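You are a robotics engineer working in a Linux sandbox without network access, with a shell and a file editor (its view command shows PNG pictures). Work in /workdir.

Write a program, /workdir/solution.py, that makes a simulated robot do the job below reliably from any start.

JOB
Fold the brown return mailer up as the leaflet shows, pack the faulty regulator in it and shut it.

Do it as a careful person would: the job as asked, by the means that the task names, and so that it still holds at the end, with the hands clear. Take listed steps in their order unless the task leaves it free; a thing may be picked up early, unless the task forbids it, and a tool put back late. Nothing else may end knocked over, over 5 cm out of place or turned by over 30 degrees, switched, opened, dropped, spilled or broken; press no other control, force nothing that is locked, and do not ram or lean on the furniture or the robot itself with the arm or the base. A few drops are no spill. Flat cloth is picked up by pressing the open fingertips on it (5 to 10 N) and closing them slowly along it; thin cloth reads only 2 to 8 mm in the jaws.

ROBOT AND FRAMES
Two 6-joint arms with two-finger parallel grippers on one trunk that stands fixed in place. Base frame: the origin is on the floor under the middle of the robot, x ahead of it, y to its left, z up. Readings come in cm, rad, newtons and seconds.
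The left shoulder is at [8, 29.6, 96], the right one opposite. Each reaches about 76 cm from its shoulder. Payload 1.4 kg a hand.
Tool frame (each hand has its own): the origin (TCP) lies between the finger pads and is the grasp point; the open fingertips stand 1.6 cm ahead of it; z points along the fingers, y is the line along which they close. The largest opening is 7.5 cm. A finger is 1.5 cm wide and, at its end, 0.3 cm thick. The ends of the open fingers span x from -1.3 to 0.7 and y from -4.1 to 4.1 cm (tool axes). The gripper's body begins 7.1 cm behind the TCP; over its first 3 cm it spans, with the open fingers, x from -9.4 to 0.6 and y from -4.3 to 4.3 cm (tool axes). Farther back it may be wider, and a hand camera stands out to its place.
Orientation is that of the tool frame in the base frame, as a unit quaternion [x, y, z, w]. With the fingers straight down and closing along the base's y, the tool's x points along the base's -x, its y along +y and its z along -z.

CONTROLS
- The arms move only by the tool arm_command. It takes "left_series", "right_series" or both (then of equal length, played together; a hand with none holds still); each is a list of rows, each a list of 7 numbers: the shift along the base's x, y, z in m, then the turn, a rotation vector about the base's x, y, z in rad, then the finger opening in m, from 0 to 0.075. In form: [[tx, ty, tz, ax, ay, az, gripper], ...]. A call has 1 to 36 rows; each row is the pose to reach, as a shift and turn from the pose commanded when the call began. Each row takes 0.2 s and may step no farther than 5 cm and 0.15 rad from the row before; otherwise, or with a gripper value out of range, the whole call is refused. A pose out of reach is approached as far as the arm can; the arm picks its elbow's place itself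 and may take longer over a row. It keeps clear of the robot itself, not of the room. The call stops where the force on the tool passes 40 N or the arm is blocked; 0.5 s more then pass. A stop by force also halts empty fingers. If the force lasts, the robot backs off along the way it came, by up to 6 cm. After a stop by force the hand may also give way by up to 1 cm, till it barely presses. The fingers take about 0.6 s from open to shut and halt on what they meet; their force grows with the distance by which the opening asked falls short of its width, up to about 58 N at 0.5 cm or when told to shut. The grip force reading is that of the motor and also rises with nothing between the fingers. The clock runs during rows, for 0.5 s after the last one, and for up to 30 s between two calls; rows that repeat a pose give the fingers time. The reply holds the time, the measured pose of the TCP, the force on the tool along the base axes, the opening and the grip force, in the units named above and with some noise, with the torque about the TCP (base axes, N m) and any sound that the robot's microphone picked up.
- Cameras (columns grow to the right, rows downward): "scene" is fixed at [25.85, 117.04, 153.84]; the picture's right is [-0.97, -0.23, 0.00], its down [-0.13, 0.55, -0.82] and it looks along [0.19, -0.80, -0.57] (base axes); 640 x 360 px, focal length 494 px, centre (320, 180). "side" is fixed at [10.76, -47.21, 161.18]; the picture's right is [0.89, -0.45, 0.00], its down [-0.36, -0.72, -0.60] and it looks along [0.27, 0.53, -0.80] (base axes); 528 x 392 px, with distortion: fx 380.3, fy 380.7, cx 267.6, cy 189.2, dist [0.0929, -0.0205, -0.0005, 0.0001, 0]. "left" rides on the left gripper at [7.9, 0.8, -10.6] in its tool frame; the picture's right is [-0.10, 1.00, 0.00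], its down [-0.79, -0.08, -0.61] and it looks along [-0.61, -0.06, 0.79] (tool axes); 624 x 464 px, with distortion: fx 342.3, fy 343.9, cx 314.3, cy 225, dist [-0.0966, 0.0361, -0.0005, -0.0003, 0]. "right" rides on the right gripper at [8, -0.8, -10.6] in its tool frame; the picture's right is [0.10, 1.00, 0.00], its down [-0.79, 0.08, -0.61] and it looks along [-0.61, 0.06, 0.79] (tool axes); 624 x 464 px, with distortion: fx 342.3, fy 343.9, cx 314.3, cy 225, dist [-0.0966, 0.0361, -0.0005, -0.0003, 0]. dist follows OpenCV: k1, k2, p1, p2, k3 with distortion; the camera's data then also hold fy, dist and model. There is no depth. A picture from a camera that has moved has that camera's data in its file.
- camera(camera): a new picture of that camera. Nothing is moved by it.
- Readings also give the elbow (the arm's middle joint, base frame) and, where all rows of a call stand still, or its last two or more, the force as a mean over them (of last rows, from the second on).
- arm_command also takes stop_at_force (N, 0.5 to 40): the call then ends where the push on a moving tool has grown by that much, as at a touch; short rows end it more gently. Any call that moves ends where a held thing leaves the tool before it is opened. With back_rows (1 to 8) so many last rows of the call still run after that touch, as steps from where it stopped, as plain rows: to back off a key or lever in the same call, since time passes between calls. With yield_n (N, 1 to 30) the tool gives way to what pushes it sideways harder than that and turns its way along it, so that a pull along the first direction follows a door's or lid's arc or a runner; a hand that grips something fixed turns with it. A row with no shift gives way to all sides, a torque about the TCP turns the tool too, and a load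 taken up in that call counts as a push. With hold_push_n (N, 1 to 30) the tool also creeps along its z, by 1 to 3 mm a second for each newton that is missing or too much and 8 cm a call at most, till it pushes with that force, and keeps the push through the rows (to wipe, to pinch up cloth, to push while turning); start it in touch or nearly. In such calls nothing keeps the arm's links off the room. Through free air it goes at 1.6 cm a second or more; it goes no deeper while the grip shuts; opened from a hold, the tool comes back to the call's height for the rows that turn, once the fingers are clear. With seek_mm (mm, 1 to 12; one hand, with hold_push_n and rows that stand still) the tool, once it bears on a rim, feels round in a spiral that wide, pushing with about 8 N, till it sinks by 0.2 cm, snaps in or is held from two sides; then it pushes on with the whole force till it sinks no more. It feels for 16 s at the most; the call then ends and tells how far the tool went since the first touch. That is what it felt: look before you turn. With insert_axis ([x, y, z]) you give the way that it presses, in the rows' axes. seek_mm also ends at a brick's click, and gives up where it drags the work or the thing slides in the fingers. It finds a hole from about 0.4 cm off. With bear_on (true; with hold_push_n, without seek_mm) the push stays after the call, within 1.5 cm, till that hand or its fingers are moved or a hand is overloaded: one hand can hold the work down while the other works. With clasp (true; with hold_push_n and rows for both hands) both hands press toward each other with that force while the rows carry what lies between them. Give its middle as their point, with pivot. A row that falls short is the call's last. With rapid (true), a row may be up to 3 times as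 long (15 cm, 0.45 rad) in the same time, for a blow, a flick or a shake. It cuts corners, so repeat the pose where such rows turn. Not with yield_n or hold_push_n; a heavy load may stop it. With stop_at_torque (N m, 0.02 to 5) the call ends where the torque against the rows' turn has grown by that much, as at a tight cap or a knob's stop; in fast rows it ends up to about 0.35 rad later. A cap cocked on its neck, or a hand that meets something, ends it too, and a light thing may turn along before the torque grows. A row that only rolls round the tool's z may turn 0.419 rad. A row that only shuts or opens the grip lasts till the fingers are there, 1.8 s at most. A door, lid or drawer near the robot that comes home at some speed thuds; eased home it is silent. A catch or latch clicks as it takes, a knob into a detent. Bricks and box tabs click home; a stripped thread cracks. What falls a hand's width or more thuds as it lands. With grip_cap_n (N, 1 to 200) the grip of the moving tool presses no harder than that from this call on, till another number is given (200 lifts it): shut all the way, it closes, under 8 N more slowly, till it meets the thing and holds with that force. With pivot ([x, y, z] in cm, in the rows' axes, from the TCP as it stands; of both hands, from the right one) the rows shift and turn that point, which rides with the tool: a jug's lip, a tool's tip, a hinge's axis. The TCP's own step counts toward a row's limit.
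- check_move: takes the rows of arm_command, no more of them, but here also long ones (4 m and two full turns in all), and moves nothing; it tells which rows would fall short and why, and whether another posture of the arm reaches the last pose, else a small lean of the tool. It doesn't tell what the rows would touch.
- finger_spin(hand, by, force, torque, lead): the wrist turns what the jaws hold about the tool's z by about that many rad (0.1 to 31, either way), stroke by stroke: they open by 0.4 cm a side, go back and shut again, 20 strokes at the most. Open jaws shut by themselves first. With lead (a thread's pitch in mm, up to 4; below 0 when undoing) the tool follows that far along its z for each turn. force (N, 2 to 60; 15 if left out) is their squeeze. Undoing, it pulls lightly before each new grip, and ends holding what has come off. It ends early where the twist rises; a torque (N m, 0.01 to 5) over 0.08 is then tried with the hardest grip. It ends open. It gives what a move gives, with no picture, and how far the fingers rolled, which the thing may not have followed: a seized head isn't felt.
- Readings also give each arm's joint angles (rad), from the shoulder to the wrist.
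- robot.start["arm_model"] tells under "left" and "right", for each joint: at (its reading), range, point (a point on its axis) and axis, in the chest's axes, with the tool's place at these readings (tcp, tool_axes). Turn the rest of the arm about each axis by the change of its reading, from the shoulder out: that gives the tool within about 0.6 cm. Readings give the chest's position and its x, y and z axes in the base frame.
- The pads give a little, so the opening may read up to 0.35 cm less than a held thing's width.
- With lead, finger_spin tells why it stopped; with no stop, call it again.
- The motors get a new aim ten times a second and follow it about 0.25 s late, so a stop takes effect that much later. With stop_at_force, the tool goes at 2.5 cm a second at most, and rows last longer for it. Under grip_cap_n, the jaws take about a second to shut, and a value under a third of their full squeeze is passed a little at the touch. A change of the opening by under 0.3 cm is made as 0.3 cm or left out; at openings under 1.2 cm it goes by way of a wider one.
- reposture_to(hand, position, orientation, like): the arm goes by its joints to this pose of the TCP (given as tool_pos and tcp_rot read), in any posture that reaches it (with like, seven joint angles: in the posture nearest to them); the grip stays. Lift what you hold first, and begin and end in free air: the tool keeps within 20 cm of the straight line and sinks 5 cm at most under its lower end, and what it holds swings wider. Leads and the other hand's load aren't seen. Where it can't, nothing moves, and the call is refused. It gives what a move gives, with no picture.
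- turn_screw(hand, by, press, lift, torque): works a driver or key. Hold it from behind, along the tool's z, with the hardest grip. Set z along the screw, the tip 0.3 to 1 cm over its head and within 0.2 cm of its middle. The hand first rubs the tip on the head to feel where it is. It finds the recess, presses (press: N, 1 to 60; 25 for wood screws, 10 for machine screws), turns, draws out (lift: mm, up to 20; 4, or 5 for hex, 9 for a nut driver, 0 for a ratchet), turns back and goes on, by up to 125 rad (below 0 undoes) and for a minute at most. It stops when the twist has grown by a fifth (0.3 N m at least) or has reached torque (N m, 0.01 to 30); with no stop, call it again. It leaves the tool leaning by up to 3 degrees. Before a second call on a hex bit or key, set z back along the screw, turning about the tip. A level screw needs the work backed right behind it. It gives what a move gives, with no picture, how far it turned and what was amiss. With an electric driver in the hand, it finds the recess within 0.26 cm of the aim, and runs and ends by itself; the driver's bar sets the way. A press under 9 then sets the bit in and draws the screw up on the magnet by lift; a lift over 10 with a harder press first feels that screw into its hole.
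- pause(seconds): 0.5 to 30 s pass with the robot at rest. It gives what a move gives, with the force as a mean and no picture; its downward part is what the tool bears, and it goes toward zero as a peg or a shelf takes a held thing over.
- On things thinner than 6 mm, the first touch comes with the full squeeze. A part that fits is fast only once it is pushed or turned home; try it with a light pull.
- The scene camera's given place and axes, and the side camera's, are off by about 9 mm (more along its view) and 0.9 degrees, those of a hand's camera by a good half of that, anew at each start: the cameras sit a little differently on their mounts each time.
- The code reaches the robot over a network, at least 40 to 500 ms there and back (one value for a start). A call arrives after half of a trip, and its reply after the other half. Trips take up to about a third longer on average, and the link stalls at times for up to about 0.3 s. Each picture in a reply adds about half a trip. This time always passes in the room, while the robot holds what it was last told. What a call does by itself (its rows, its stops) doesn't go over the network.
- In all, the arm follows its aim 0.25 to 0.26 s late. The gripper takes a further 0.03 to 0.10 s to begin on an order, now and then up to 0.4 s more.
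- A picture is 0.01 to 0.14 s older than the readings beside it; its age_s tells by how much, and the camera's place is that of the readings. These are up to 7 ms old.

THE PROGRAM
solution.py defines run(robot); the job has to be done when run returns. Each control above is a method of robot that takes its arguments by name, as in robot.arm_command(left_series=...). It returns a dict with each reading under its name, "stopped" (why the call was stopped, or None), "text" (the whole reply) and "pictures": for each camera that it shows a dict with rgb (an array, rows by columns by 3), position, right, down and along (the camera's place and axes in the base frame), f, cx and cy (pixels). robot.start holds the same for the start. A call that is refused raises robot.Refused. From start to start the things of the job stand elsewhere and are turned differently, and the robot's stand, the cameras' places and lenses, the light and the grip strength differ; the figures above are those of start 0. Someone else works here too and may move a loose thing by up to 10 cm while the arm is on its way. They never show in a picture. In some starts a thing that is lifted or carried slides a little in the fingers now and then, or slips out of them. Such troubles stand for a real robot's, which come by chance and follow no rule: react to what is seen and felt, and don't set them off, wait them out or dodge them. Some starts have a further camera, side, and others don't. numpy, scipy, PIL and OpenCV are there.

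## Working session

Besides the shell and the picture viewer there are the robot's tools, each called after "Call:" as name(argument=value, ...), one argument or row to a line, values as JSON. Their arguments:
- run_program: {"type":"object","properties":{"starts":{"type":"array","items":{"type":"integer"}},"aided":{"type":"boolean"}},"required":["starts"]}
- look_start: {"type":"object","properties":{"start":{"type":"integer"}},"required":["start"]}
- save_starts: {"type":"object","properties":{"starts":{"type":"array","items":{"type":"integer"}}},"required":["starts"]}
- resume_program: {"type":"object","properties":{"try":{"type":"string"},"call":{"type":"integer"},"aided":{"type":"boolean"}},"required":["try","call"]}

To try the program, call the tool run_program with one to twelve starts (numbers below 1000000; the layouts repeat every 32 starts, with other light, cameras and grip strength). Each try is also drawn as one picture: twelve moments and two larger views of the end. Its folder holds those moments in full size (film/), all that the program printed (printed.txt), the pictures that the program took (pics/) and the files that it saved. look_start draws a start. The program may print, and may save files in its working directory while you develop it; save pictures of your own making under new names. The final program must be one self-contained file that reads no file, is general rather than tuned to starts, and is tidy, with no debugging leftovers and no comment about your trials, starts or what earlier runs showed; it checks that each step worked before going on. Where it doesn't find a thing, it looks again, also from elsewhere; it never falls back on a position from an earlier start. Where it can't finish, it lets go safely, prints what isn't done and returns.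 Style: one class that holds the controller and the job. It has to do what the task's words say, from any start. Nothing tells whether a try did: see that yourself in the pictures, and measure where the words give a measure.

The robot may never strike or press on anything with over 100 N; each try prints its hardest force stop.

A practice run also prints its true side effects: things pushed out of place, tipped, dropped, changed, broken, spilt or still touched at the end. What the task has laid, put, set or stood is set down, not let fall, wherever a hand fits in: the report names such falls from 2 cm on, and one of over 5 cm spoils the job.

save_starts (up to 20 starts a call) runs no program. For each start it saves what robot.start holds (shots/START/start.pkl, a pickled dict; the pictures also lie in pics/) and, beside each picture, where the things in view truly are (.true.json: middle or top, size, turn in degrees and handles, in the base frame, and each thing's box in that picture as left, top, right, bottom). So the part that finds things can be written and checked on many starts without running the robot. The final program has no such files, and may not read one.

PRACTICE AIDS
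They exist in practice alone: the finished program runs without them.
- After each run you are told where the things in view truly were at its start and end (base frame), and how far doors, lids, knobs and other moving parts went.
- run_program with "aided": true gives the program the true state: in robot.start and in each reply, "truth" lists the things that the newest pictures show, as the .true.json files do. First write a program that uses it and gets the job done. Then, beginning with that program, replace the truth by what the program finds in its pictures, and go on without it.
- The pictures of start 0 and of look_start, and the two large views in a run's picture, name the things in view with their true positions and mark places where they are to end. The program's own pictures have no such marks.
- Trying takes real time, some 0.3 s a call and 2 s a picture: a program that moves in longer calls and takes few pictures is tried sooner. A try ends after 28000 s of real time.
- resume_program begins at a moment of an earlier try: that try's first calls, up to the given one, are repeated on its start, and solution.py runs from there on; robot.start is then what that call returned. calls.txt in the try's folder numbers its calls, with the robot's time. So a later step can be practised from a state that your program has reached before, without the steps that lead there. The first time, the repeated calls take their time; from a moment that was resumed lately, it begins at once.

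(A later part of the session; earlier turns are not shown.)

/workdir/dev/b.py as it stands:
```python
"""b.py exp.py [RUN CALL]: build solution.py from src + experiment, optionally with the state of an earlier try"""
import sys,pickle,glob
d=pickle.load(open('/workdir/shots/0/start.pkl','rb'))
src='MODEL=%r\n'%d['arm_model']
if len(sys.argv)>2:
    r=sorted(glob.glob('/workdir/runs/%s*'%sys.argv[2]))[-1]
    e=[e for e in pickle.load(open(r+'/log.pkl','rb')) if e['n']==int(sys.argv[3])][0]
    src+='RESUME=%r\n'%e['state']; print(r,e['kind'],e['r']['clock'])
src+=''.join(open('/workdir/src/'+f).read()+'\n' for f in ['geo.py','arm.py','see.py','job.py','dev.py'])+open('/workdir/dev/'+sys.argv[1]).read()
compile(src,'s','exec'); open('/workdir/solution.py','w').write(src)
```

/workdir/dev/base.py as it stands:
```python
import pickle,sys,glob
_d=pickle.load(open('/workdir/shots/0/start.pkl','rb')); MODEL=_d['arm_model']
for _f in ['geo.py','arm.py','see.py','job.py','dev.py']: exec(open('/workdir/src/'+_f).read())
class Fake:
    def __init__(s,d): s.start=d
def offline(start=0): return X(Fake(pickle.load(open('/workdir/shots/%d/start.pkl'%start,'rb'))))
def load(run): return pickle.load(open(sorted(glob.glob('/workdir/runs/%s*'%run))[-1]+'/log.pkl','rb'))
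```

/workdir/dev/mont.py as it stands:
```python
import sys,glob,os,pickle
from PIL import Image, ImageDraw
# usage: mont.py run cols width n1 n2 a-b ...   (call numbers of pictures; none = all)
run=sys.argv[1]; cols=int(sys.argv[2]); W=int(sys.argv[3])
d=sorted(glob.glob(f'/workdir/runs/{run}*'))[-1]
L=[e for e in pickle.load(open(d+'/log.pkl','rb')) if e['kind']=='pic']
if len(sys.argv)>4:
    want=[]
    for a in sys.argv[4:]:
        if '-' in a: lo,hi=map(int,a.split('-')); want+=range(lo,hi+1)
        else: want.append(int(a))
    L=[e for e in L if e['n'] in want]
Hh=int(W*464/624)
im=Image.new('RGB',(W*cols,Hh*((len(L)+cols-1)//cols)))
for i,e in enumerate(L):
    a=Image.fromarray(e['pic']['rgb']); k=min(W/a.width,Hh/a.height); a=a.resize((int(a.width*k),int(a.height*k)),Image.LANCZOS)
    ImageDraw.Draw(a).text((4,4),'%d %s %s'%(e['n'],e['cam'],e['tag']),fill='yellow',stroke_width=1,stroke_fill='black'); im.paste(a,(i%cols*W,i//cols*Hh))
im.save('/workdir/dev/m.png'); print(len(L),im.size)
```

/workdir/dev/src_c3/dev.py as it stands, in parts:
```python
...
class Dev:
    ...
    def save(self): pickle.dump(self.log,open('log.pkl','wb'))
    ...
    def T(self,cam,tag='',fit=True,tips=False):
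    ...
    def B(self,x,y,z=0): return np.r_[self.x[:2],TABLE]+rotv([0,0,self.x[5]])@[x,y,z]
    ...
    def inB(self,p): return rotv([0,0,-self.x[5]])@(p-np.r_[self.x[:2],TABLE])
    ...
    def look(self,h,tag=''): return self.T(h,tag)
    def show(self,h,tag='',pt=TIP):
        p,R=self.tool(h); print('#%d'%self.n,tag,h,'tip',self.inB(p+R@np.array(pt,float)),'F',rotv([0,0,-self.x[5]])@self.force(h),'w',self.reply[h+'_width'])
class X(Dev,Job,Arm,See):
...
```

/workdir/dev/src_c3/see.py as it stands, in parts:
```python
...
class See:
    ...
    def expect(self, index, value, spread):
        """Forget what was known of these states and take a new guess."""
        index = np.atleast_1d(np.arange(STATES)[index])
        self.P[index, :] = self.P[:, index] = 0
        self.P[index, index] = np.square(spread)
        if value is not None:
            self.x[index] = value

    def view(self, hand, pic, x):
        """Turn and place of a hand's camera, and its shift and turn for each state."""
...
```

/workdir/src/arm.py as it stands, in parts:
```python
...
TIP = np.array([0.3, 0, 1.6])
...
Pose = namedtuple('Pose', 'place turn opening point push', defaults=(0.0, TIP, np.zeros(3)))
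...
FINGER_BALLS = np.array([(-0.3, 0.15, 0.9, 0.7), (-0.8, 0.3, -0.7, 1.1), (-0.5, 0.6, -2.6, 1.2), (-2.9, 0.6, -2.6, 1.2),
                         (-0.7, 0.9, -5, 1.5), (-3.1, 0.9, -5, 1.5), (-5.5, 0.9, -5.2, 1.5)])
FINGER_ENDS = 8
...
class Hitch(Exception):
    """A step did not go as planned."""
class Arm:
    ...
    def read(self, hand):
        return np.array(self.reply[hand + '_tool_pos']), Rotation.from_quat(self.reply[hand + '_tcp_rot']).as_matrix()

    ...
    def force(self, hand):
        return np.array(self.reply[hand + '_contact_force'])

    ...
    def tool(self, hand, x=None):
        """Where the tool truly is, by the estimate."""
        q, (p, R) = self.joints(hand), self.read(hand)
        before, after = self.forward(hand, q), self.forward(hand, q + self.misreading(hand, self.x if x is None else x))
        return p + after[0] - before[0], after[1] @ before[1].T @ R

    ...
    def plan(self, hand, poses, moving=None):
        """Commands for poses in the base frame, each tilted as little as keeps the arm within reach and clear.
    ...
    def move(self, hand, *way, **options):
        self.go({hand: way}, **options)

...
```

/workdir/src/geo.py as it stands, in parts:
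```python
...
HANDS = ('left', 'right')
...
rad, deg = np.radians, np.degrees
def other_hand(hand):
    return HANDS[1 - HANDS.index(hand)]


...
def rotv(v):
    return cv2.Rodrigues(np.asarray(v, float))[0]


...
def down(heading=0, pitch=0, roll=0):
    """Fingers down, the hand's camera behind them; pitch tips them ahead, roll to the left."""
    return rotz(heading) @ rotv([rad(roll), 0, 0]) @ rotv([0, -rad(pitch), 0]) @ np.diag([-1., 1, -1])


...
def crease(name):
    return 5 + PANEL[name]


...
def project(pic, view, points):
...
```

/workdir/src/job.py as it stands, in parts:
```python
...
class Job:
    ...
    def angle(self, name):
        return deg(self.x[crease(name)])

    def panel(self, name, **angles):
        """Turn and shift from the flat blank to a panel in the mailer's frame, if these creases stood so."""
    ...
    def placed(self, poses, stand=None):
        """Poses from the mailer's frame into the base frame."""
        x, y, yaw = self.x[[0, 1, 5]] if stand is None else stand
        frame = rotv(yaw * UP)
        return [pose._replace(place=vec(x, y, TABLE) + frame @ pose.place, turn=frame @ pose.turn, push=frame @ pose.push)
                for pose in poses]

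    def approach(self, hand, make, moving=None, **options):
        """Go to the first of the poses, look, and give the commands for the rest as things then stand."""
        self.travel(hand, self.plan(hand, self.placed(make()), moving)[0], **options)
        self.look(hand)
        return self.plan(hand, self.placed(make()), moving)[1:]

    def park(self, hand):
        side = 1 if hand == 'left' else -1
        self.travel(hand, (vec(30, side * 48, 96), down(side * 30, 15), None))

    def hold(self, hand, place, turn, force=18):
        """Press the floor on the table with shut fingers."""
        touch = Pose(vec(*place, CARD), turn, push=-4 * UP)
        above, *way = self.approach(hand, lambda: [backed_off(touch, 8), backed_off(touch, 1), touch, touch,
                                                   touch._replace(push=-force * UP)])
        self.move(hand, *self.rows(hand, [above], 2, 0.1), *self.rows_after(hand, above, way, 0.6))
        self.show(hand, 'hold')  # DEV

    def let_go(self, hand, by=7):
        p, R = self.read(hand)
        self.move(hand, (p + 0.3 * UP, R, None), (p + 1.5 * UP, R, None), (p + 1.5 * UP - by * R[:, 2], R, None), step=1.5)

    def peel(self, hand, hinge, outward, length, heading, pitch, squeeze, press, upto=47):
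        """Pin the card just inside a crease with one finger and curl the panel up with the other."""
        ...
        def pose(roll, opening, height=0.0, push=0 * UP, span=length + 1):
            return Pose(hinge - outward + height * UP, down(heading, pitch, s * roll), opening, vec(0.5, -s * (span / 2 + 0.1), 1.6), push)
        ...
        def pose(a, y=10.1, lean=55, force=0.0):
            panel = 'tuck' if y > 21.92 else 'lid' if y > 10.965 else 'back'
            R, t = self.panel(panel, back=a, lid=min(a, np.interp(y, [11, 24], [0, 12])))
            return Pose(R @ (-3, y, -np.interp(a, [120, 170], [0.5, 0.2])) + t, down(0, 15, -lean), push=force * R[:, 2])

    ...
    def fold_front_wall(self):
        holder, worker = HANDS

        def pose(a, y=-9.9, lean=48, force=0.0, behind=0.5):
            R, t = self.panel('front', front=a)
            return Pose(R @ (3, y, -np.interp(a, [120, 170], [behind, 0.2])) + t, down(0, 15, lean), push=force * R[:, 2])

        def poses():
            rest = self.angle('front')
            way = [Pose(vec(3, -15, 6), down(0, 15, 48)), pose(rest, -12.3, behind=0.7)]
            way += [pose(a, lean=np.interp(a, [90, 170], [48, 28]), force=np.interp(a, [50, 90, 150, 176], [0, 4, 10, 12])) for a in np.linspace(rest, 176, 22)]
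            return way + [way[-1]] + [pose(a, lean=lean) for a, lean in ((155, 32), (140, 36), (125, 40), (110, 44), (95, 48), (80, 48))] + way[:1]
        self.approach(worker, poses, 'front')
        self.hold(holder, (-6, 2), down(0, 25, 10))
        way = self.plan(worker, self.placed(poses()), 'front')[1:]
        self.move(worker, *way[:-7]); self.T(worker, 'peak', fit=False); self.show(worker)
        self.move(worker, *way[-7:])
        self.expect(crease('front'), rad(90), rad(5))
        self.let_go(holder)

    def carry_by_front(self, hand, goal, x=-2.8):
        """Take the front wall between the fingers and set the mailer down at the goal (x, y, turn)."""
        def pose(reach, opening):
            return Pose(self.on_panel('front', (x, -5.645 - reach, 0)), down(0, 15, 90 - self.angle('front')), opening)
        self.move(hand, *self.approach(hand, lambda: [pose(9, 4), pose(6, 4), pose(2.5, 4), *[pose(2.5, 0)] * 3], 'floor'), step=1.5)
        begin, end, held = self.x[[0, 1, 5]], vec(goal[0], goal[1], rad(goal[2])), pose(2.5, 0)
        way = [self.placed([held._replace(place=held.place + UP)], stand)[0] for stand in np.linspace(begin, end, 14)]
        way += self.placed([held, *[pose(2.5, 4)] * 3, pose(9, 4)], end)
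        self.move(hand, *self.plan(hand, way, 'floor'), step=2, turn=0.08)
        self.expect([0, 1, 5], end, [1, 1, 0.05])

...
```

Call:
resume_program(
  try="020_start21",
  call=25,
  aided=true,
)

```text
start 21: the program ran to its end; ended at 121 s after 33 calls; force stops 0; side effects: none; picture: runs/030_start21/film.png
truly, at the start (base frame, cm): brown return mailer middle [44.0, 16.5, 74.1], turned -2.0 degrees; faulty regulator middle [47.3, -27.8, 76.0], turned 5.0 degrees; brown return mailer inside top [44.0, 16.9, 74.3], turned -2.0 degrees; brown return mailer left front ear middle [32.3, 8.6, 74.1], turned to -0.0 degrees (shut 90.0, open 0.0); brown return mailer front wall middle [43.8, 8.2, 74.1], turned to 0.0 degrees (shut 90.0, open 0.0); brown return mailer left lid wing middle [34.3, 33.3, 74.1], turned to 0.0 degrees (shut 90.0, open 0.0); regulator tray middle [46.9, -27.8, 74.7], turned 5.0 degrees; brown return mailer left outer wall middle [32.0, 16.8, 74.1], turned to -0.0 degrees (shut 90.0, open 0.0); brown return mailer left wall top middle [29.0, 16.9, 74.1], turned to 0.0 degrees (shut 90.0, open 0.0); brown return mailer tuck flap middle [44.6, 40.7, 74.1], turned to -0.0 degrees (shut 90.0, open 0.0); brown return mailer left inner wall middle [26.1, 17.0, 74.1], turned to 0.0 degrees (shut 90.0, open 0.0); brown return mailer left back ear middle [32.8, 25.0, 74.1], turned to 0.0 degrees (shut 90.0, open 0.0); brown return mailer right front ear middle [55.2, 8.0, 74.1], turned to -0.0 degrees (shut 90.0, open 0.0); brown return mailer lid middle [44.4, 32.9, 74.1], turned to -0.0 degrees (shut 90.0, open 0.0); brown return mailer back wall middle [44.2, 24.8, 74.1], turned to -0.0 degrees (shut 90.0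, open 0.0); brown return mailer right outer wall middle [56.0, 16.2, 74.1], turned to -0.0 degrees (shut 90.0, open 0.0)
truly, at the end (base frame, cm): brown return mailer middle [44.7, 19.3, 74.1], turned 16.0 degrees; faulty regulator middle [47.3, -27.8, 76.0], turned 5.0 degrees; brown return mailer inside top [44.6, 19.7, 74.3], turned 16.0 degrees; brown return mailer front wall middle [47.0, 11.5, 75.0], turned to 19.3 degrees (shut 90.0, open 0.0); brown return mailer lid middle [42.9, 25.5, 84.9], turned to -0.2 degrees (shut 90.0, open 0.0); brown return mailer left front ear middle [35.9, 8.4, 75.0], turned to 0.0 degrees (shut 90.0, open 0.0); brown return mailer left lid wing middle [33.2, 22.7, 85.0], turned to 0.3 degrees (shut 90.0, open 0.0); brown return mailer back wall middle [43.1, 24.9, 76.8], turned to 86.0 degrees (shut 90.0, open 0.0); brown return mailer tuck flap middle [42.9, 25.4, 92.6], turned to 17.6 degrees (shut 90.0, open 0.0); brown return mailer left outer wall middle [33.2, 16.0, 74.2], turned to 0.4 degrees (shut 90.0, open 0.0); brown return mailer left wall top middle [30.3, 15.1, 74.2], turned to -0.0 degrees (shut 90.0, open 0.0); brown return mailer right front ear middle [57.9, 14.8, 75.0], turned to 0.0 degrees (shut 90.0, open 0.0); brown return mailer left back ear middle [32.0, 23.1, 76.6], turned to -31.5 degrees (shut 90.0, open 0.0); brown return mailer right lid wing middle [52.6, 28.3, 85.0], turned to 0.5 degrees (shut 90.0, open 0.0); brown return mailer right outer wall middle [56.2, 22.7, 74.2], turned to 0.2 degrees (shut 90.0, open 0.0); brown return mailer left inner wall middle [27.5, 14.3, 74.2], turned to -0.0 degrees (shut 90.0, open 0.0)
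truly, parts that move: brown return mailer left front ear turns from 90 (shut) to 0 (open) degrees: -0 at the start, -0 to -0 on the way, 0 at the end; brown return mailer front wall turns from 90 (shut) to 0 (open) degrees: 0 at the start, 0 to 20.3 on the way, 19.3 at the end; brown return mailer left lid wing turns from 90 (shut) to 0 (open) degrees: 0 at the start, 0 to 0.3 on the way, 0.3 at the end; brown return mailer left outer wall turns from 90 (shut) to 0 (open) degrees: -0 at the start, -0 to 0.8 on the way, 0.4 at the end; brown return mailer left wall top turns from 90 (shut) to 0 (open) degrees: 0 at the start, 0 to 0 on the way, -0 at the end; brown return mailer tuck flap turns from 90 (shut) to 0 (open) degrees: -0 at the start, -0 to 30.1 on the way, 17.6 at the end; brown return mailer left inner wall turns from 90 (shut) to 0 (open) degrees: 0 at the start, 0 to 0 on the way, -0 at the end; brown return mailer left back ear turns from 90 (shut) to 0 (open) degrees: 0 at the start, -59.8 to 0.1 on the way, -31.5 at the end
#28  left [43.9  16.6  74.2  -1.72  0.  ]  n 113 moved [ 0.16 -0.52  0.15]
#33 peeled left [43.9  16.2  74.2  -1.72  0.  ] tuck 23 n 78 moved [-0.03 -0.16  0.  ]
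#35  left [43.9  16.2  74.2  -1.72  0.  ] tuck 23 n 143 moved [ 0.16 -0.21  0.4 ]
   plan right None tilt 8 margin 0.99 gap 0.7 2 5
#37  right [43.9  16.2  74.2  -1.72  0.  ] front 20 tuck 23 n 109 moved [-0.11  0.11  0.08]
   plan right None tilt 8 margin 0.99 gap 0.7 2 5
#38 hold right tip [-1.3  -4.21 -0.02] F [-1.81 -2.96 15.8 ] w 0.0
#40 peak left [43.9  16.2  74.1  -1.72  0.  ] front 20 back 148 lid -10 tuck 16 backearL -30 backearR -30 
#42 peak left [43.9  16.1  74.1  -2.29  0.  ] front 20 back 152 lid -5 tuck 15 backearL -43 backearR -43 
#44 peak left [43.9  16.   74.1  -1.72  0.  ] front 20 back 158 lid -13 tuck 12 backearL -60 backearR -60 
#44  left tip [-3.57  0.71  1.69] F [-1.81 10.35 29.  ] w 0.0
#46 set left [43.9  16.   74.1  -1.72  0.  ] front 20 back 89 tuck 18 backearL -32 backearR -32 n 30 moved [0.09 0.04 0.06]
#48  right [43.9  16.   74.1  -1.72  0.  ] front 20 back 89 tuck 18 backearL -32 backearR -32 n 72 moved [ 0.03 -0.04  0.05]
#50  left [43.9  16.   74.1  -1.72  0.  ] front 20 back 89 tuck 18 backearL -32 n 154 moved [ 0.03  0.35 -0.04]
#51 hold left tip [-6.58  2.06  0.2 ] F [-2.45 -1.77 22.7 ] w 0.0
   plan right front tilt 12 margin 0.92 gap -0.2 23 32
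#53 peak right [44.7  19.3  74.1  16.26  0.  ] front 19 back 86 backearL -32 backearR -31 
#53  right tip [-0.32 -5.32  0.21] F [-5.94 -5.35 14.1 ] w 0.0
#58  left [44.7  19.3  74.1  16.26  0.  ] front 19 back 86 tuck 18 backearL -32 n 104 moved [ 0.08 -0.03  0.03]
   plan left floor tilt 28 margin -1.17 gap 2.2 2 6
HITCH out of reach
```

```bash
cd /workdir; ls runs/030*/film; tail -12 runs/030*/calls.txt | cut -c1-100; python3 dev/mont.py 030 3 480 44 48 53; cat > /tmp/a.py <<'E'
exec(open('/workdir/dev/base.py').read())
L=load('030'); c=offline(21)
for n in (47,51,52,53,54):
    e=[e for e in L if e['n']==n][0]; c.__dict__.update(pickle.loads(e['state'])); c.reply=e['r']
    for h in HANDS:
        p,R=c.tool(h); print(n,h,p+R@TIP,R[:,2],c.force(h))
E
python3 /tmp/a.py
```

```text
00_41s.png
01_47s.png
02_56s.png
03_61s.png
04_71s.png
05_83s.png
06_83s.png
07_91s.png
08_101s.png
09_110s.png
10_119s.png
11_121s.png
47 93.0 s arm_command
48 93.2 s camera
49 100.6 s arm_command
50 100.7 s camera
51 103.5 s arm_command
52 109.6 s arm_command
53 109.7 s camera
54 112.5 s arm_command
55 114.7 s arm_command
56 118.7 s arm_command
57 120.8 s arm_command
58 120.9 s camera
3 (1440, 356)
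47 left [41.37 30.32 79.98] [ 0.24 -0.8  -0.56] [-0.1  0.4  1.1]
47 right [46.59  0.92 80.2 ] [ 0.29  0.71 -0.65] [-5.6 -1.2  1.8]
51 left [37.36 18.23 74.2 ] [ 0.41  0.21 -0.89] [-2.5 -1.7 22.7]
51 right [46.68  0.76 80.21] [ 0.29  0.71 -0.65] [-0.6 -0.3  1.3]
52 left [37.78 19.11 74.23] [ 0.42  0.25 -0.87] [-1.5  1.1 15.3]
52 right [45.88 14.1  74.21] [ 0.23  0.61 -0.75] [-4.2 -6.8 14.1]
53 left [37.78 19.11 74.23] [ 0.42  0.25 -0.87] [-1.5  1.1 15.3]
53 right [45.88 14.1  74.21] [ 0.23  0.61 -0.75] [-4.2 -6.8 14.1]
54 left [37.77 19.1  74.23] [ 0.42  0.25 -0.87] [ 0.5  0.7 15.9]
54 right [46.48  0.85 79.83] [ 0.28  0.75 -0.6 ] [-3.3 -0.6 -1.3]
```

View /workdir/dev/m.png

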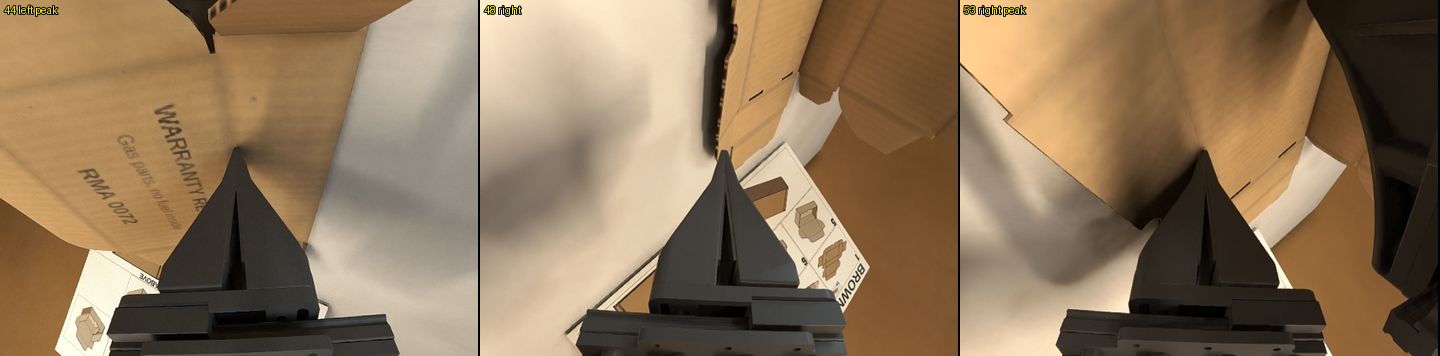

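```bash
cd /workdir
python3 - <<'E'
s=open('src/job.py').read()
a=s.index("        def pose(a, y=-9.9"); b=s.index("        self.approach(worker, poses, 'front')")
s=s[:a]+'''        def pose(a, lean=48, force=0.0):
            R, t = self.panel('front', front=a)
            reach, behind = np.interp(a, [20, 50, 120], [4.1, 3.7, 4.5]), np.interp(a, [20, 50, 120, 170], [1.2, 0.45, 0.45, 0.2])
            return Pose(R @ (2.5, -5.645 - reach, -behind) + t, down(0, 15, lean), push=force * R[:, 2])

        def poses():
            rest = self.angle('front')
            under = pose(rest)
            way = [under._replace(place=under.place + shift) for shift in ((0, -5, 4), (0, -2, 0.2), (0, -0.3, 0))]
            way += [pose(a, np.interp(a, [90, 170], [48, 28]), np.interp(a, [rest, rest + 15, 120, 150, 176], [1, 5, 5, 10, 15]))
                    for a in np.linspace(rest, 176, 24)]
            return way + [way[-1]] + [pose(a, lean) for a, lean in ((155, 32), (140, 36), (125, 40), (110, 44), (95, 48), (80, 48))] + way[:1]
'''+s[b:]
s=s.replace("self.hold(holder, (-6, 2), down(0, 25, 10))","self.hold(holder, (-6, 2), down(0, 25, 10), 22)")
open('src/job.py','w').write(s)
E
cat > dev/g5.py <<'E'
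def run(robot):
    c=X(robot)
    try:
        c.fold_front_wall(); c.park('right'); c.carry_by_front('left',(43,17,-90)); c.look('left')
        c.peel('left',(-15.305,-2),(-1,0),5.2,90,10,9,22)
        c.peel('left',(15.305,-2),(1,0),5.2,90,10,9,22); c.T('scene')
    except Hitch as e: print('HITCH',e)
    finally: c.save()
E
python3 dev/b.py g5.py 030 46
```

```text
/workdir/runs/030_start21 pic 91.0
```

Call:
resume_program(
  try="030_start21",
  call=46,
  aided=true,
)

```text
start 21: the program ran to its end; ended at 169 s after 31 calls; force stops 0; side effects: none; picture: runs/031_start21/film.png
truly, at the start (base frame, cm): brown return mailer middle [44.0, 16.5, 74.1], turned -2.0 degrees; faulty regulator middle [47.3, -27.8, 76.0], turned 5.0 degrees; brown return mailer inside top [44.0, 16.9, 74.3], turned -2.0 degrees; brown return mailer left front ear middle [32.3, 8.6, 74.1], turned to -0.0 degrees (shut 90.0, open 0.0); brown return mailer front wall middle [43.8, 8.2, 74.1], turned to 0.0 degrees (shut 90.0, open 0.0); brown return mailer left lid wing middle [34.3, 33.3, 74.1], turned to 0.0 degrees (shut 90.0, open 0.0); regulator tray middle [46.9, -27.8, 74.7], turned 5.0 degrees; brown return mailer left outer wall middle [32.0, 16.8, 74.1], turned to -0.0 degrees (shut 90.0, open 0.0); brown return mailer left wall top middle [29.0, 16.9, 74.1], turned to 0.0 degrees (shut 90.0, open 0.0); brown return mailer tuck flap middle [44.6, 40.7, 74.1], turned to -0.0 degrees (shut 90.0, open 0.0); brown return mailer left inner wall middle [26.1, 17.0, 74.1], turned to 0.0 degrees (shut 90.0, open 0.0); brown return mailer left back ear middle [32.8, 25.0, 74.1], turned to 0.0 degrees (shut 90.0, open 0.0); brown return mailer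 right front ear middle [55.2, 8.0, 74.1], turned to -0.0 degrees (shut 90.0, open 0.0); brown return mailer lid middle [44.4, 32.9, 74.1], turned to -0.0 degrees (shut 90.0, open 0.0); brown return mailer back wall middle [44.2, 24.8, 74.1], turned to -0.0 degrees (shut 90.0, open 0.0); brown return mailer right outer wall middle [56.0, 16.2, 74.1], turned to -0.0 degrees (shut 90.0, open 0.0)
truly, at the end (base frame, cm): brown return mailer middle [30.6, 21.1, 74.2], turned -102.0 degrees; faulty regulator middle [47.3, -27.8, 76.0], turned 5.0 degrees; brown return mailer inside top [31.0, 21.0, 74.4], turned -102.0 degrees; brown return mailer right front ear middle [20.6, 11.5, 75.6], turned to 0.6 degrees (shut 90.0, open 0.0); brown return mailer right wall top middle [27.4, 6.4, 74.2], turned to 1.1 degrees (shut 90.0, open 0.0); brown return mailer right inner wall middle [26.8, 3.5, 74.3], turned to 0.2 degrees (shut 90.0, open 0.0); brown return mailer right outer wall middle [28.0, 9.3, 74.2], turned to 0.1 degrees (shut 90.0, open 0.0); brown return mailer right back ear middle [35.2, 8.4, 76.3], turned to -16.9 degrees (shut 90.0, open 0.0); brown return mailer right lid wing middle [38.7, 9.0, 84.0], turned to -1.3 degrees (shut 90.0, open 0.0); brown return mailer front wall middle [22.9, 22.7, 75.6], turned to 33.8 degrees (shut 90.0, open 0.0); brown return mailer back wall middle [37.0, 19.7, 76.7], turned to 69.1 degrees (shut 90.0, open 0.0); brown return mailer lid middle [40.7, 18.9, 83.9], turned to -10.9 degrees (shut 90.0, open 0.0); brown return mailer tuck flap middle [43.8, 18.2, 90.8], turned to 23.9 degrees (shut 90.0, open 0.0); brown return mailer left front ear middle [25.4, 33.9, 75.6], turned to 0.0 degrees (shut 90.0, open 0.0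); brown return mailer left lid wing middle [42.9, 28.7, 84.0], turned to -1.3 degrees (shut 90.0, open 0.0); brown return mailer left outer wall middle [33.1, 32.8, 74.2], turned to 0.2 degrees (shut 90.0, open 0.0)
truly, parts that move: brown return mailer left front ear turns from 90 (shut) to 0 (open) degrees: -0 at the start, -0 to -0 on the way, 0 at the end; brown return mailer front wall turns from 90 (shut) to 0 (open) degrees: 0 at the start, 0 to 66.5 on the way, 33.8 at the end; brown return mailer left lid wing turns from 90 (shut) to 0 (open) degrees: 0 at the start, -3.3 to 0.3 on the way, -1.3 at the end; brown return mailer left outer wall turns from 90 (shut) to 0 (open) degrees: -0 at the start, -0.1 to 0.8 on the way, 0.2 at the end; brown return mailer left wall top turns from 90 (shut) to 0 (open) degrees: 0 at the start, 0 to 0.9 on the way, 0.9 at the end; brown return mailer tuck flap turns from 90 (shut) to 0 (open) degrees: -0 at the start, -0 to 30.1 on the way, 23.9 at the end; brown return mailer left inner wall turns from 90 (shut) to 0 (open) degrees: 0 at the start, -0.3 to 0.3 on the way, 0.3 at the end; brown return mailer left back ear turns from 90 (shut) to 0 (open) degrees: 0 at the start, -59.8 to 0.1 on the way, -13.2 at the end
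#48  right [43.9  16.   74.1  -1.72  0.  ] front 20 back 89 tuck 18 backearL -32 backearR -32 n 76 moved [ 0.07 -0.06  0.04]
#50  left [43.9  16.   74.1  -1.72  0.  ] front 20 back 89 tuck 18 backearL -32 n 151 moved [ 0.04  0.35 -0.05]
#51 hold left tip [-6.65  2.14  0.11] F [-4.51 -3.23 28.  ] w 0.0
   plan right front tilt 12 margin 0.92 gap -0.3 26 35
#53 peak right [44.6  18.8  74.1  12.78  0.  ] front 66 back 87 backearL -32 backearR -32 
#53  right tip [ 0.87 -5.98 -0.15] F [ -1.84 -12.19  22.2 ] w 0.0
#58  left [44.6  18.8  74.1  12.78  0.  ] front 35 back 87 tuck 18 backearL -32 n 109 moved [ 0.09 -0.01 -0.01]
   plan left floor tilt 28 margin 0.02 gap 3.8 2 6
   plan left floor tilt 22 margin 0.08 gap 0.9 12 19
#62  left [ 45.    18.8   74.1  -79.59   0.  ] front 35 back 83 tuck 18 backearL -31 n 75 moved [ 0.07  0.44 -0.03]
#64  left [ 45.    18.8   74.1  -79.59   0.  ] front 35 back 83 tuck 18 backearL -31 n 68 moved [ 0.08 -0.42  0.18]
  #67 None ['the left forearm leant on something, up to 11 N']
  #68 None ['the left forearm leant on something, up to 8 N']
#69 peeled left [  34.6   19.2   74.2 -125.     1. ] front 34 back 74 lid -12 tuck 24 backearL -28 n 71 moved [-0.08 -0.08 -0.06]
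   plan left floor tilt 22 margin 0.67 gap 0.2 6 18
#71  left [  34.6   19.2   74.2 -125.     1. ] front 34 back 74 lid -12 tuck 24 backearL -28 backearR -28 n 17 moved [ 0.15 -0.2  -0.03]
   plan left floor tilt 22 margin 0.67 gap 0.2 6 18
#76 peeled left [  30.6    21.1    74.2  -102.09    0.  ] front 34 back 69 lid -11 tuck 24 backearR -17 n 33 moved [ 0.22  0.39 -0.4 ]
#77  scene [  30.6    21.1    74.2  -102.09    0.  ] front 34 back 69 lid -11 tuck 24 backearR -17
```

```bash
cd /workdir
python3 - <<'E'
s=open('src/job.py').read()
a=s.index("        def pose(a, lean=48, force=0.0):"); b=s.index("    def carry_by_front")
s=s[:a]+'''        def pose(a, lean=50, force=0.0):
            R, t = self.panel('front', front=a)
            reach, behind = np.interp(a, [20, 50, 120], [4.1, 3.9, 4.5]), np.interp(a, [20, 50, 120, 170], [1.2, 0.45, 0.45, 0.2])
            return Pose(R @ (-2.3, -5.645 - reach, -behind) + t, down(0, 15, lean), push=force * R[:, 2])

        def poses():
            rest = self.angle('front')
            under = pose(rest)
            way = [under._replace(place=under.place + shift) for shift in ((0, -5, 4), (0, -2, 0.2), (0, -0.3, 0))]
            way += [pose(a, 50, np.interp(a, [rest, rest + 15, 120, 150], [1, 5, 5, 9])) for a in np.linspace(rest, 150, 20)]
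            way += [pose(165, 40, 12), pose(176, 30, 15)]
            return way + [pose(a, lean) for a, lean in ((155, 32), (140, 36), (125, 40), (110, 44), (95, 48), (80, 48))] + way[:1]
        self.approach(worker, poses, 'front')
        self.hold(holder, (-2.3, 0.3), down(0, 15, -3), 20)
        way = self.plan(worker, self.placed(poses()[:-9]), 'front')[1:]
        self.move(worker, *way); self.T(worker, 'peak', fit=False); self.show(worker)
        self.let_go(holder, 14)
        way = self.plan(worker, self.placed(poses()[-10:]), 'front')[1:]
        self.move(worker, *way[:2], way[1]); self.T(worker, 'peak', fit=False); self.show(worker)
        self.move(worker, *way[2:])
        self.expect(crease('front'), rad(90), rad(5))
        self.look(worker, 'set')
        if self.angle('front') < 75:
            raise Hitch('front')

'''+s[b:]
open('src/job.py','w').write(s)
E
python3 dev/b.py g5.py 030 46
```

```text
/workdir/runs/030_start21 pic 91.0
```

Call:
resume_program(
  try="030_start21",
  call=46,
  aided=true,
)

```text
start 21: the program ran to its end; ended at 108 s after 6 calls; force stops 1, the hardest at 40 N; side effects: rp mailer is still touched; rp mailer front is still touched; picture: runs/032_start21/film.png
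truly, at the start (base frame, cm): brown return mailer middle [44.0, 16.5, 74.1], turned -2.0 degrees; faulty regulator middle [47.3, -27.8, 76.0], turned 5.0 degrees; brown return mailer inside top [44.0, 16.9, 74.3], turned -2.0 degrees; brown return mailer left front ear middle [32.3, 8.6, 74.1], turned to -0.0 degrees (shut 90.0, open 0.0); brown return mailer front wall middle [43.8, 8.2, 74.1], turned to 0.0 degrees (shut 90.0, open 0.0); brown return mailer left lid wing middle [34.3, 33.3, 74.1], turned to 0.0 degrees (shut 90.0, open 0.0); regulator tray middle [46.9, -27.8, 74.7], turned 5.0 degrees; brown return mailer left outer wall middle [32.0, 16.8, 74.1], turned to -0.0 degrees (shut 90.0, open 0.0); brown return mailer left wall top middle [29.0, 16.9, 74.1], turned to 0.0 degrees (shut 90.0, open 0.0); brown return mailer tuck flap middle [44.6, 40.7, 74.1], turned to -0.0 degrees (shut 90.0, open 0.0); brown return mailer left inner wall middle [26.1, 17.0, 74.1], turned to 0.0 degrees (shut 90.0, open 0.0); brown return mailer left back ear middle [32.8, 25.0, 74.1], turned to 0.0 degrees (shut 90.0, open 0.0); brown return mailer right front ear middle [55.2, 8.0, 74.1], turned to -0.0 degrees (shut 90.0, open 0.0); brown return mailer lid middle [44.4, 32.9, 74.1], turned to -0.0 degrees (shut 90.0, open 0.0); brown return mailer back wall middle [44.2, 24.8, 74.1], turned to -0.0 degrees (shut 90.0, open 0.0); brown return mailer right outer wall middle [56.0, 16.2, 74.1], turned to -0.0 degrees (shut 90.0, open 0.0)
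truly, at the end (base frame, cm): brown return mailer middle [44.0, 16.5, 74.1], turned -2.0 degrees; faulty regulator middle [47.3, -27.8, 76.0], turned 5.0 degrees; brown return mailer inside top [44.0, 16.9, 74.3], turned -2.0 degrees; brown return mailer front wall middle [43.9, 12.7, 76.0], turned to 134.7 degrees (shut 90.0, open 0.0); brown return mailer back wall middle [44.2, 22.2, 76.8], turned to 87.3 degrees (shut 90.0, open 0.0); brown return mailer left front ear middle [32.4, 13.0, 76.0], turned to -1.1 degrees (shut 90.0, open 0.0); brown return mailer left outer wall middle [32.0, 16.9, 74.2], turned to 0.8 degrees (shut 90.0, open 0.0); brown return mailer left back ear middle [33.2, 23.9, 76.6], turned to -31.4 degrees (shut 90.0, open 0.0); brown return mailer lid middle [44.2, 22.6, 84.9], turned to -0.3 degrees (shut 90.0, open 0.0); brown return mailer left wall top middle [29.0, 17.0, 74.2], turned to -0.1 degrees (shut 90.0, open 0.0); brown return mailer left lid wing middle [34.1, 23.0, 85.1], turned to 0.3 degrees (shut 90.0, open 0.0); brown return mailer right front ear middle [55.3, 12.2, 76.0], turned to -1.0 degrees (shut 90.0, open 0.0); brown return mailer right outer wall middle [56.0, 16.0, 74.2], turned to 0.3 degrees (shut 90.0, open 0.0); brown return mailer right back ear middle [55.3, 23.1, 76.6], turned to -31.4 degrees (shut 90.0, open 0.0); brown return mailer left inner wall middle [26.1, 17.1, 74.3], turned to -0.1 degrees (shut 90.0, open 0.0); brown return mailer right lid wing middle [54.3, 22.3, 85.1], turned to 0.5 degrees (shut 90.0, open 0.0)
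truly, parts that move: brown return mailer left front ear turns from 90 (shut) to 0 (open) degrees: -0 at the start, -1.1 to -0 on the way, -1.1 at the end; brown return mailer front wall turns from 90 (shut) to 0 (open) degrees: 0 at the start, 0 to 134.7 on the way, 134.7 at the end; brown return mailer left lid wing turns from 90 (shut) to 0 (open) degrees: 0 at the start, 0 to 0.3 on the way, 0.3 at the end; brown return mailer left outer wall turns from 90 (shut) to 0 (open) degrees: -0 at the start, -0 to 0.8 on the way, 0.8 at the end; brown return mailer left wall top turns from 90 (shut) to 0 (open) degrees: 0 at the start, -0.1 to 0 on the way, -0.1 at the end; brown return mailer tuck flap turns from 90 (shut) to 0 (open) degrees: -0 at the start, -0 to 17.6 on the way, 17.6 at the end; brown return mailer left inner wall turns from 90 (shut) to 0 (open) degrees: 0 at the start, -0.1 to 0 on the way, -0.1 at the end; brown return mailer left back ear turns from 90 (shut) to 0 (open) degrees: 0 at the start, -31.5 to 0 on the way, -31.4 at the end
#48  right [43.9  16.   74.1  -1.72  0.  ] front 20 back 89 tuck 18 backearL -32 backearR -32 n 64 moved [ 0.07 -0.02  0.03]
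   plan left None tilt 8 margin 0.95 gap 0.2 0 5
#50  left [43.9  16.   74.1  -1.72  0.  ] front 20 back 89 tuck 18 backearL -32 backearR -32 n 101 moved [0.06 0.18 0.03]
   plan left None tilt 8 margin 0.95 gap 0.3 0 5
#51 hold left tip [-2.79  0.44  0.11] F [-1.83  0.95 19.1 ] w 0.0
  #52 stopped in row 23 (left hand): the force on the tool passed its limit at 40 N (the readings are from after the stop); the commanded pose is now the measured one ['stopped in row 23 (left hand): the force on the tool passed its limit at 40 N (the readings are from after the stop); the commanded pose is now the measured one']
HITCH stopped in row 23 (left hand): the force on the tool passed its limit at 40 N (the readings are from after the stop); the commanded pose is now the measured one
```

```bash
cd /workdir; cat > dev/st.py <<'E'
exec(open('/workdir/dev/base.py').read())
L=load(sys.argv[1]); c=offline(21)
for n in map(int,sys.argv[2:]):
    e=[e for e in L if e['n']==n][0]; c.__dict__.update(pickle.loads(e['state'])); c.reply=e['r']; B=rotv([0,0,-c.x[5]])
    for h in HANDS:
        p,R=c.tool(h); print(n,h,'tip',c.inB(p+R@TIP),'z',B@R[:,2],'x',B@R[:,0],'F',B@c.force(h),'w',e['r'][h+'_width'],e['r'][h+'_grip_force'])
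E
python3 dev/st.py 032 51 52; python3 -c "
from PIL import Image; import glob
a=Image.open(glob.glob('runs/032*/film.png')[0]); print(a.size); a.crop((0,a.height*55//100,a.width,a.height)).save('dev/m.png')"
```

```text
51 left tip [-2.79  0.44  0.11] z [ 0.24  0.02 -0.97] x [-0.97  0.   -0.24] F [-1.83  0.95 19.1 ] w 0.0 43.5
51 right tip [ -2.14 -15.07   4.51] z [ 0.27  0.73 -0.63] x [-0.96  0.21 -0.17] F [-1.39 -0.44  2.4 ] w 0.0 38.8
52 left tip [-2.63  0.52  0.34] z [ 0.24  0.03 -0.97] x [-0.97  0.01 -0.24] F [ 3.85 -1.49  4.3 ] w 0.0 43.3
52 right tip [-2.52 -2.44  3.07] z [ 0.25  0.79 -0.57] x [-0.97  0.2  -0.14] F [ 3.83 -0.99 -0.6 ] w 0.0 38.7
(1280, 1000)
```

View /workdir/dev/m.png

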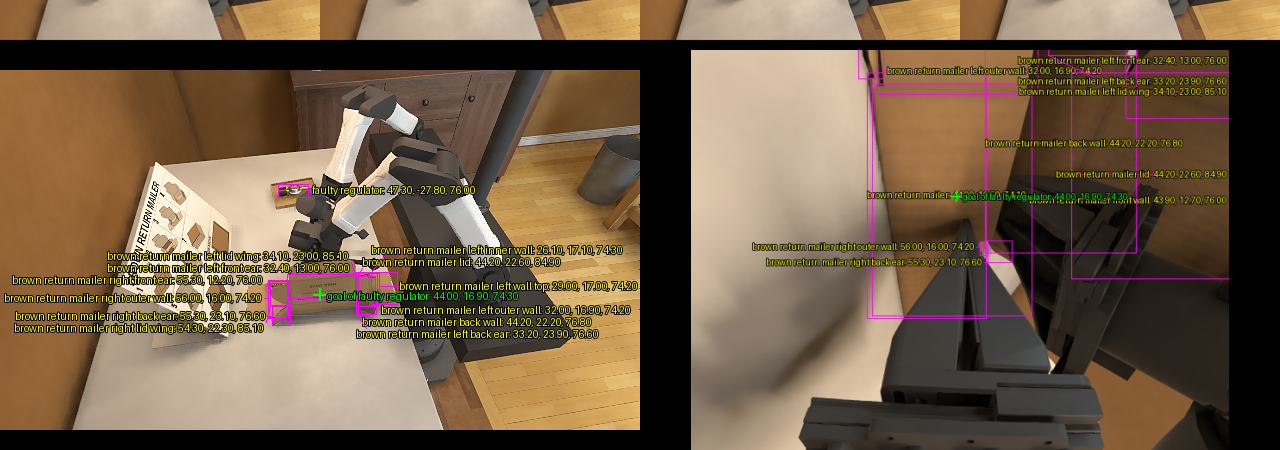

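```bash
cd /workdir; cat > dev/balls.py <<'E'
exec(open('/workdir/dev/base.py').read())
c=offline(21); ims=[]
for run,n in (('029',100),('029',134),('030',53),('029',121)):
    e=[e for e in load(run) if e['n']==n][0]; c.__dict__.update(pickle.loads(e['state'])); c.reply=e['r']
    pic=e['pic']; h=e['cam']; v=c.view(h,pic,c.x)[0]; o=other_hand(h); p,R=c.tool(o); im=pic['rgb'].copy()
    im=(255*(im/255.)**.6).astype(np.uint8)
    C=np.array([(x,y,z) for x in(-9.4,.6) for y in(-4.3,4.3) for z in(-7.1,-10.1)])
    for i in range(8):
        for j in range(i):
            if (C[i]!=C[j]).sum()==1:
                uv=project(pic,v,p+np.linspace(C[i],C[j],8)@R.T); cv2.polylines(im,[uv.astype(np.int32)],False,(255,0,0) if C[i,2]>-8 and C[j,2]>-8 else (0,255,0))
    ims.append(im)
cv2.imwrite('dev/m.png',np.vstack([np.hstack(ims[:2]),np.hstack(ims[2:])])[...,::-1])
E
python3 dev/balls.py
```

```text
(no output)
```

View /workdir/dev/m.png

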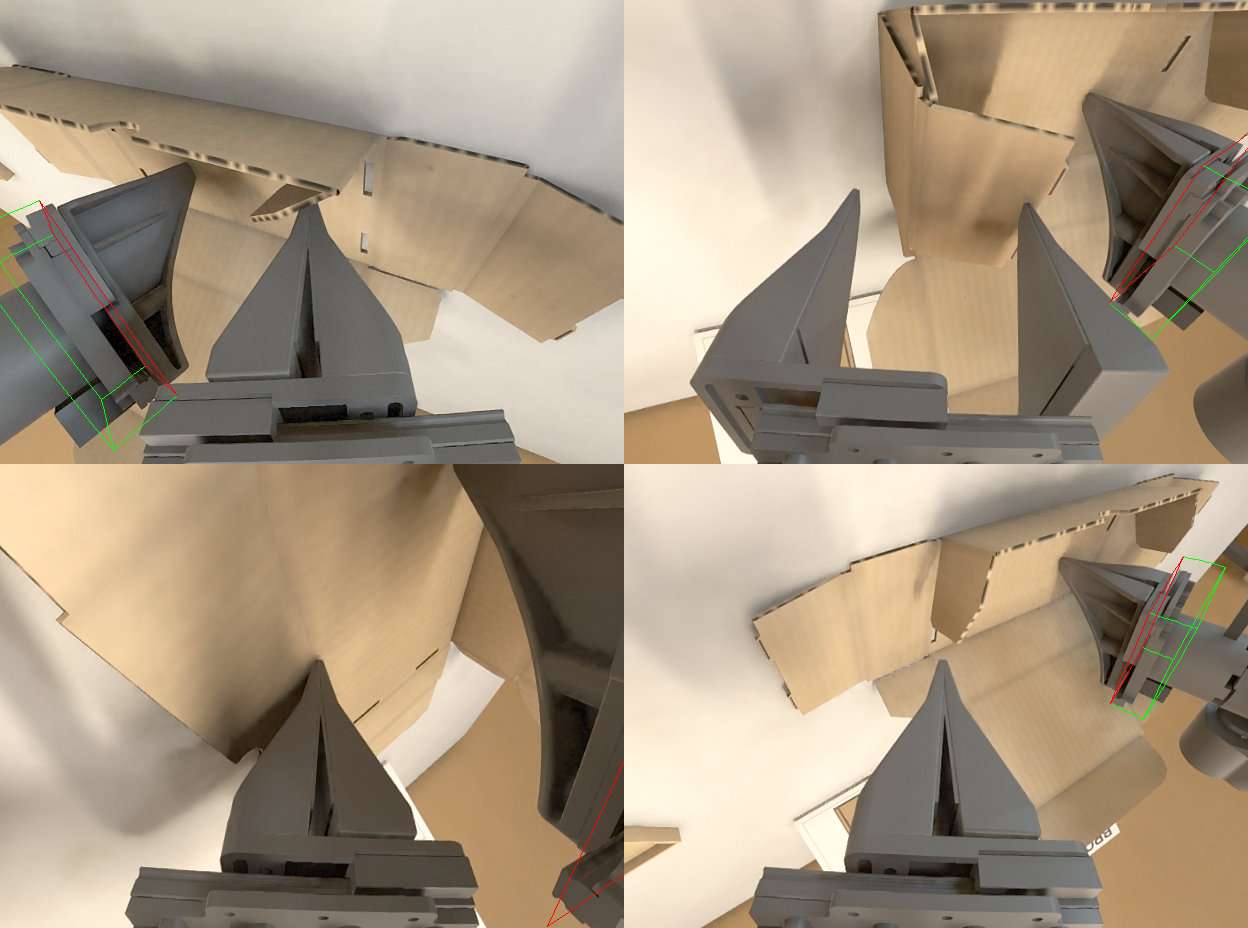

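```bash
cd /workdir; python3 - <<'E'
s=open('src/arm.py').read()
s=s.replace("(-5.5, 0.9, -5.2, 1.5)])","(-5.5, 0.9, -5.2, 1.5), (-7.6, 0.9, -6, 1.2)])")
open('src/arm.py','w').write(s)
s=open('src/job.py').read()
s=s.replace("Pose(R @ (-2.3, -5.645 - reach, -behind) + t, down(0, 15, lean)","Pose(R @ (2.5, -5.645 - reach, -behind) + t, down(0, 8, lean)")
s=s.replace("self.hold(holder, (-2.3, 0.3), down(0, 15, -3), 20)","self.hold(holder, (-3, 0.3), down(0, 30, 0), 20)")
s=s.replace("        self.move(worker, *way); self.T(worker, 'peak', fit=False); self.show(worker)\n","        for a, b in ((0, 18), (18, 20), (20, 22)):\n            self.move(worker, *way[a:b]); self.T(worker, 'peak', fit=False); self.show(worker); self.show(holder)\n")
open('src/job.py','w').write(s)
E
python3 dev/b.py g5.py 030 46
```

```text
/workdir/runs/030_start21 pic 91.0
```

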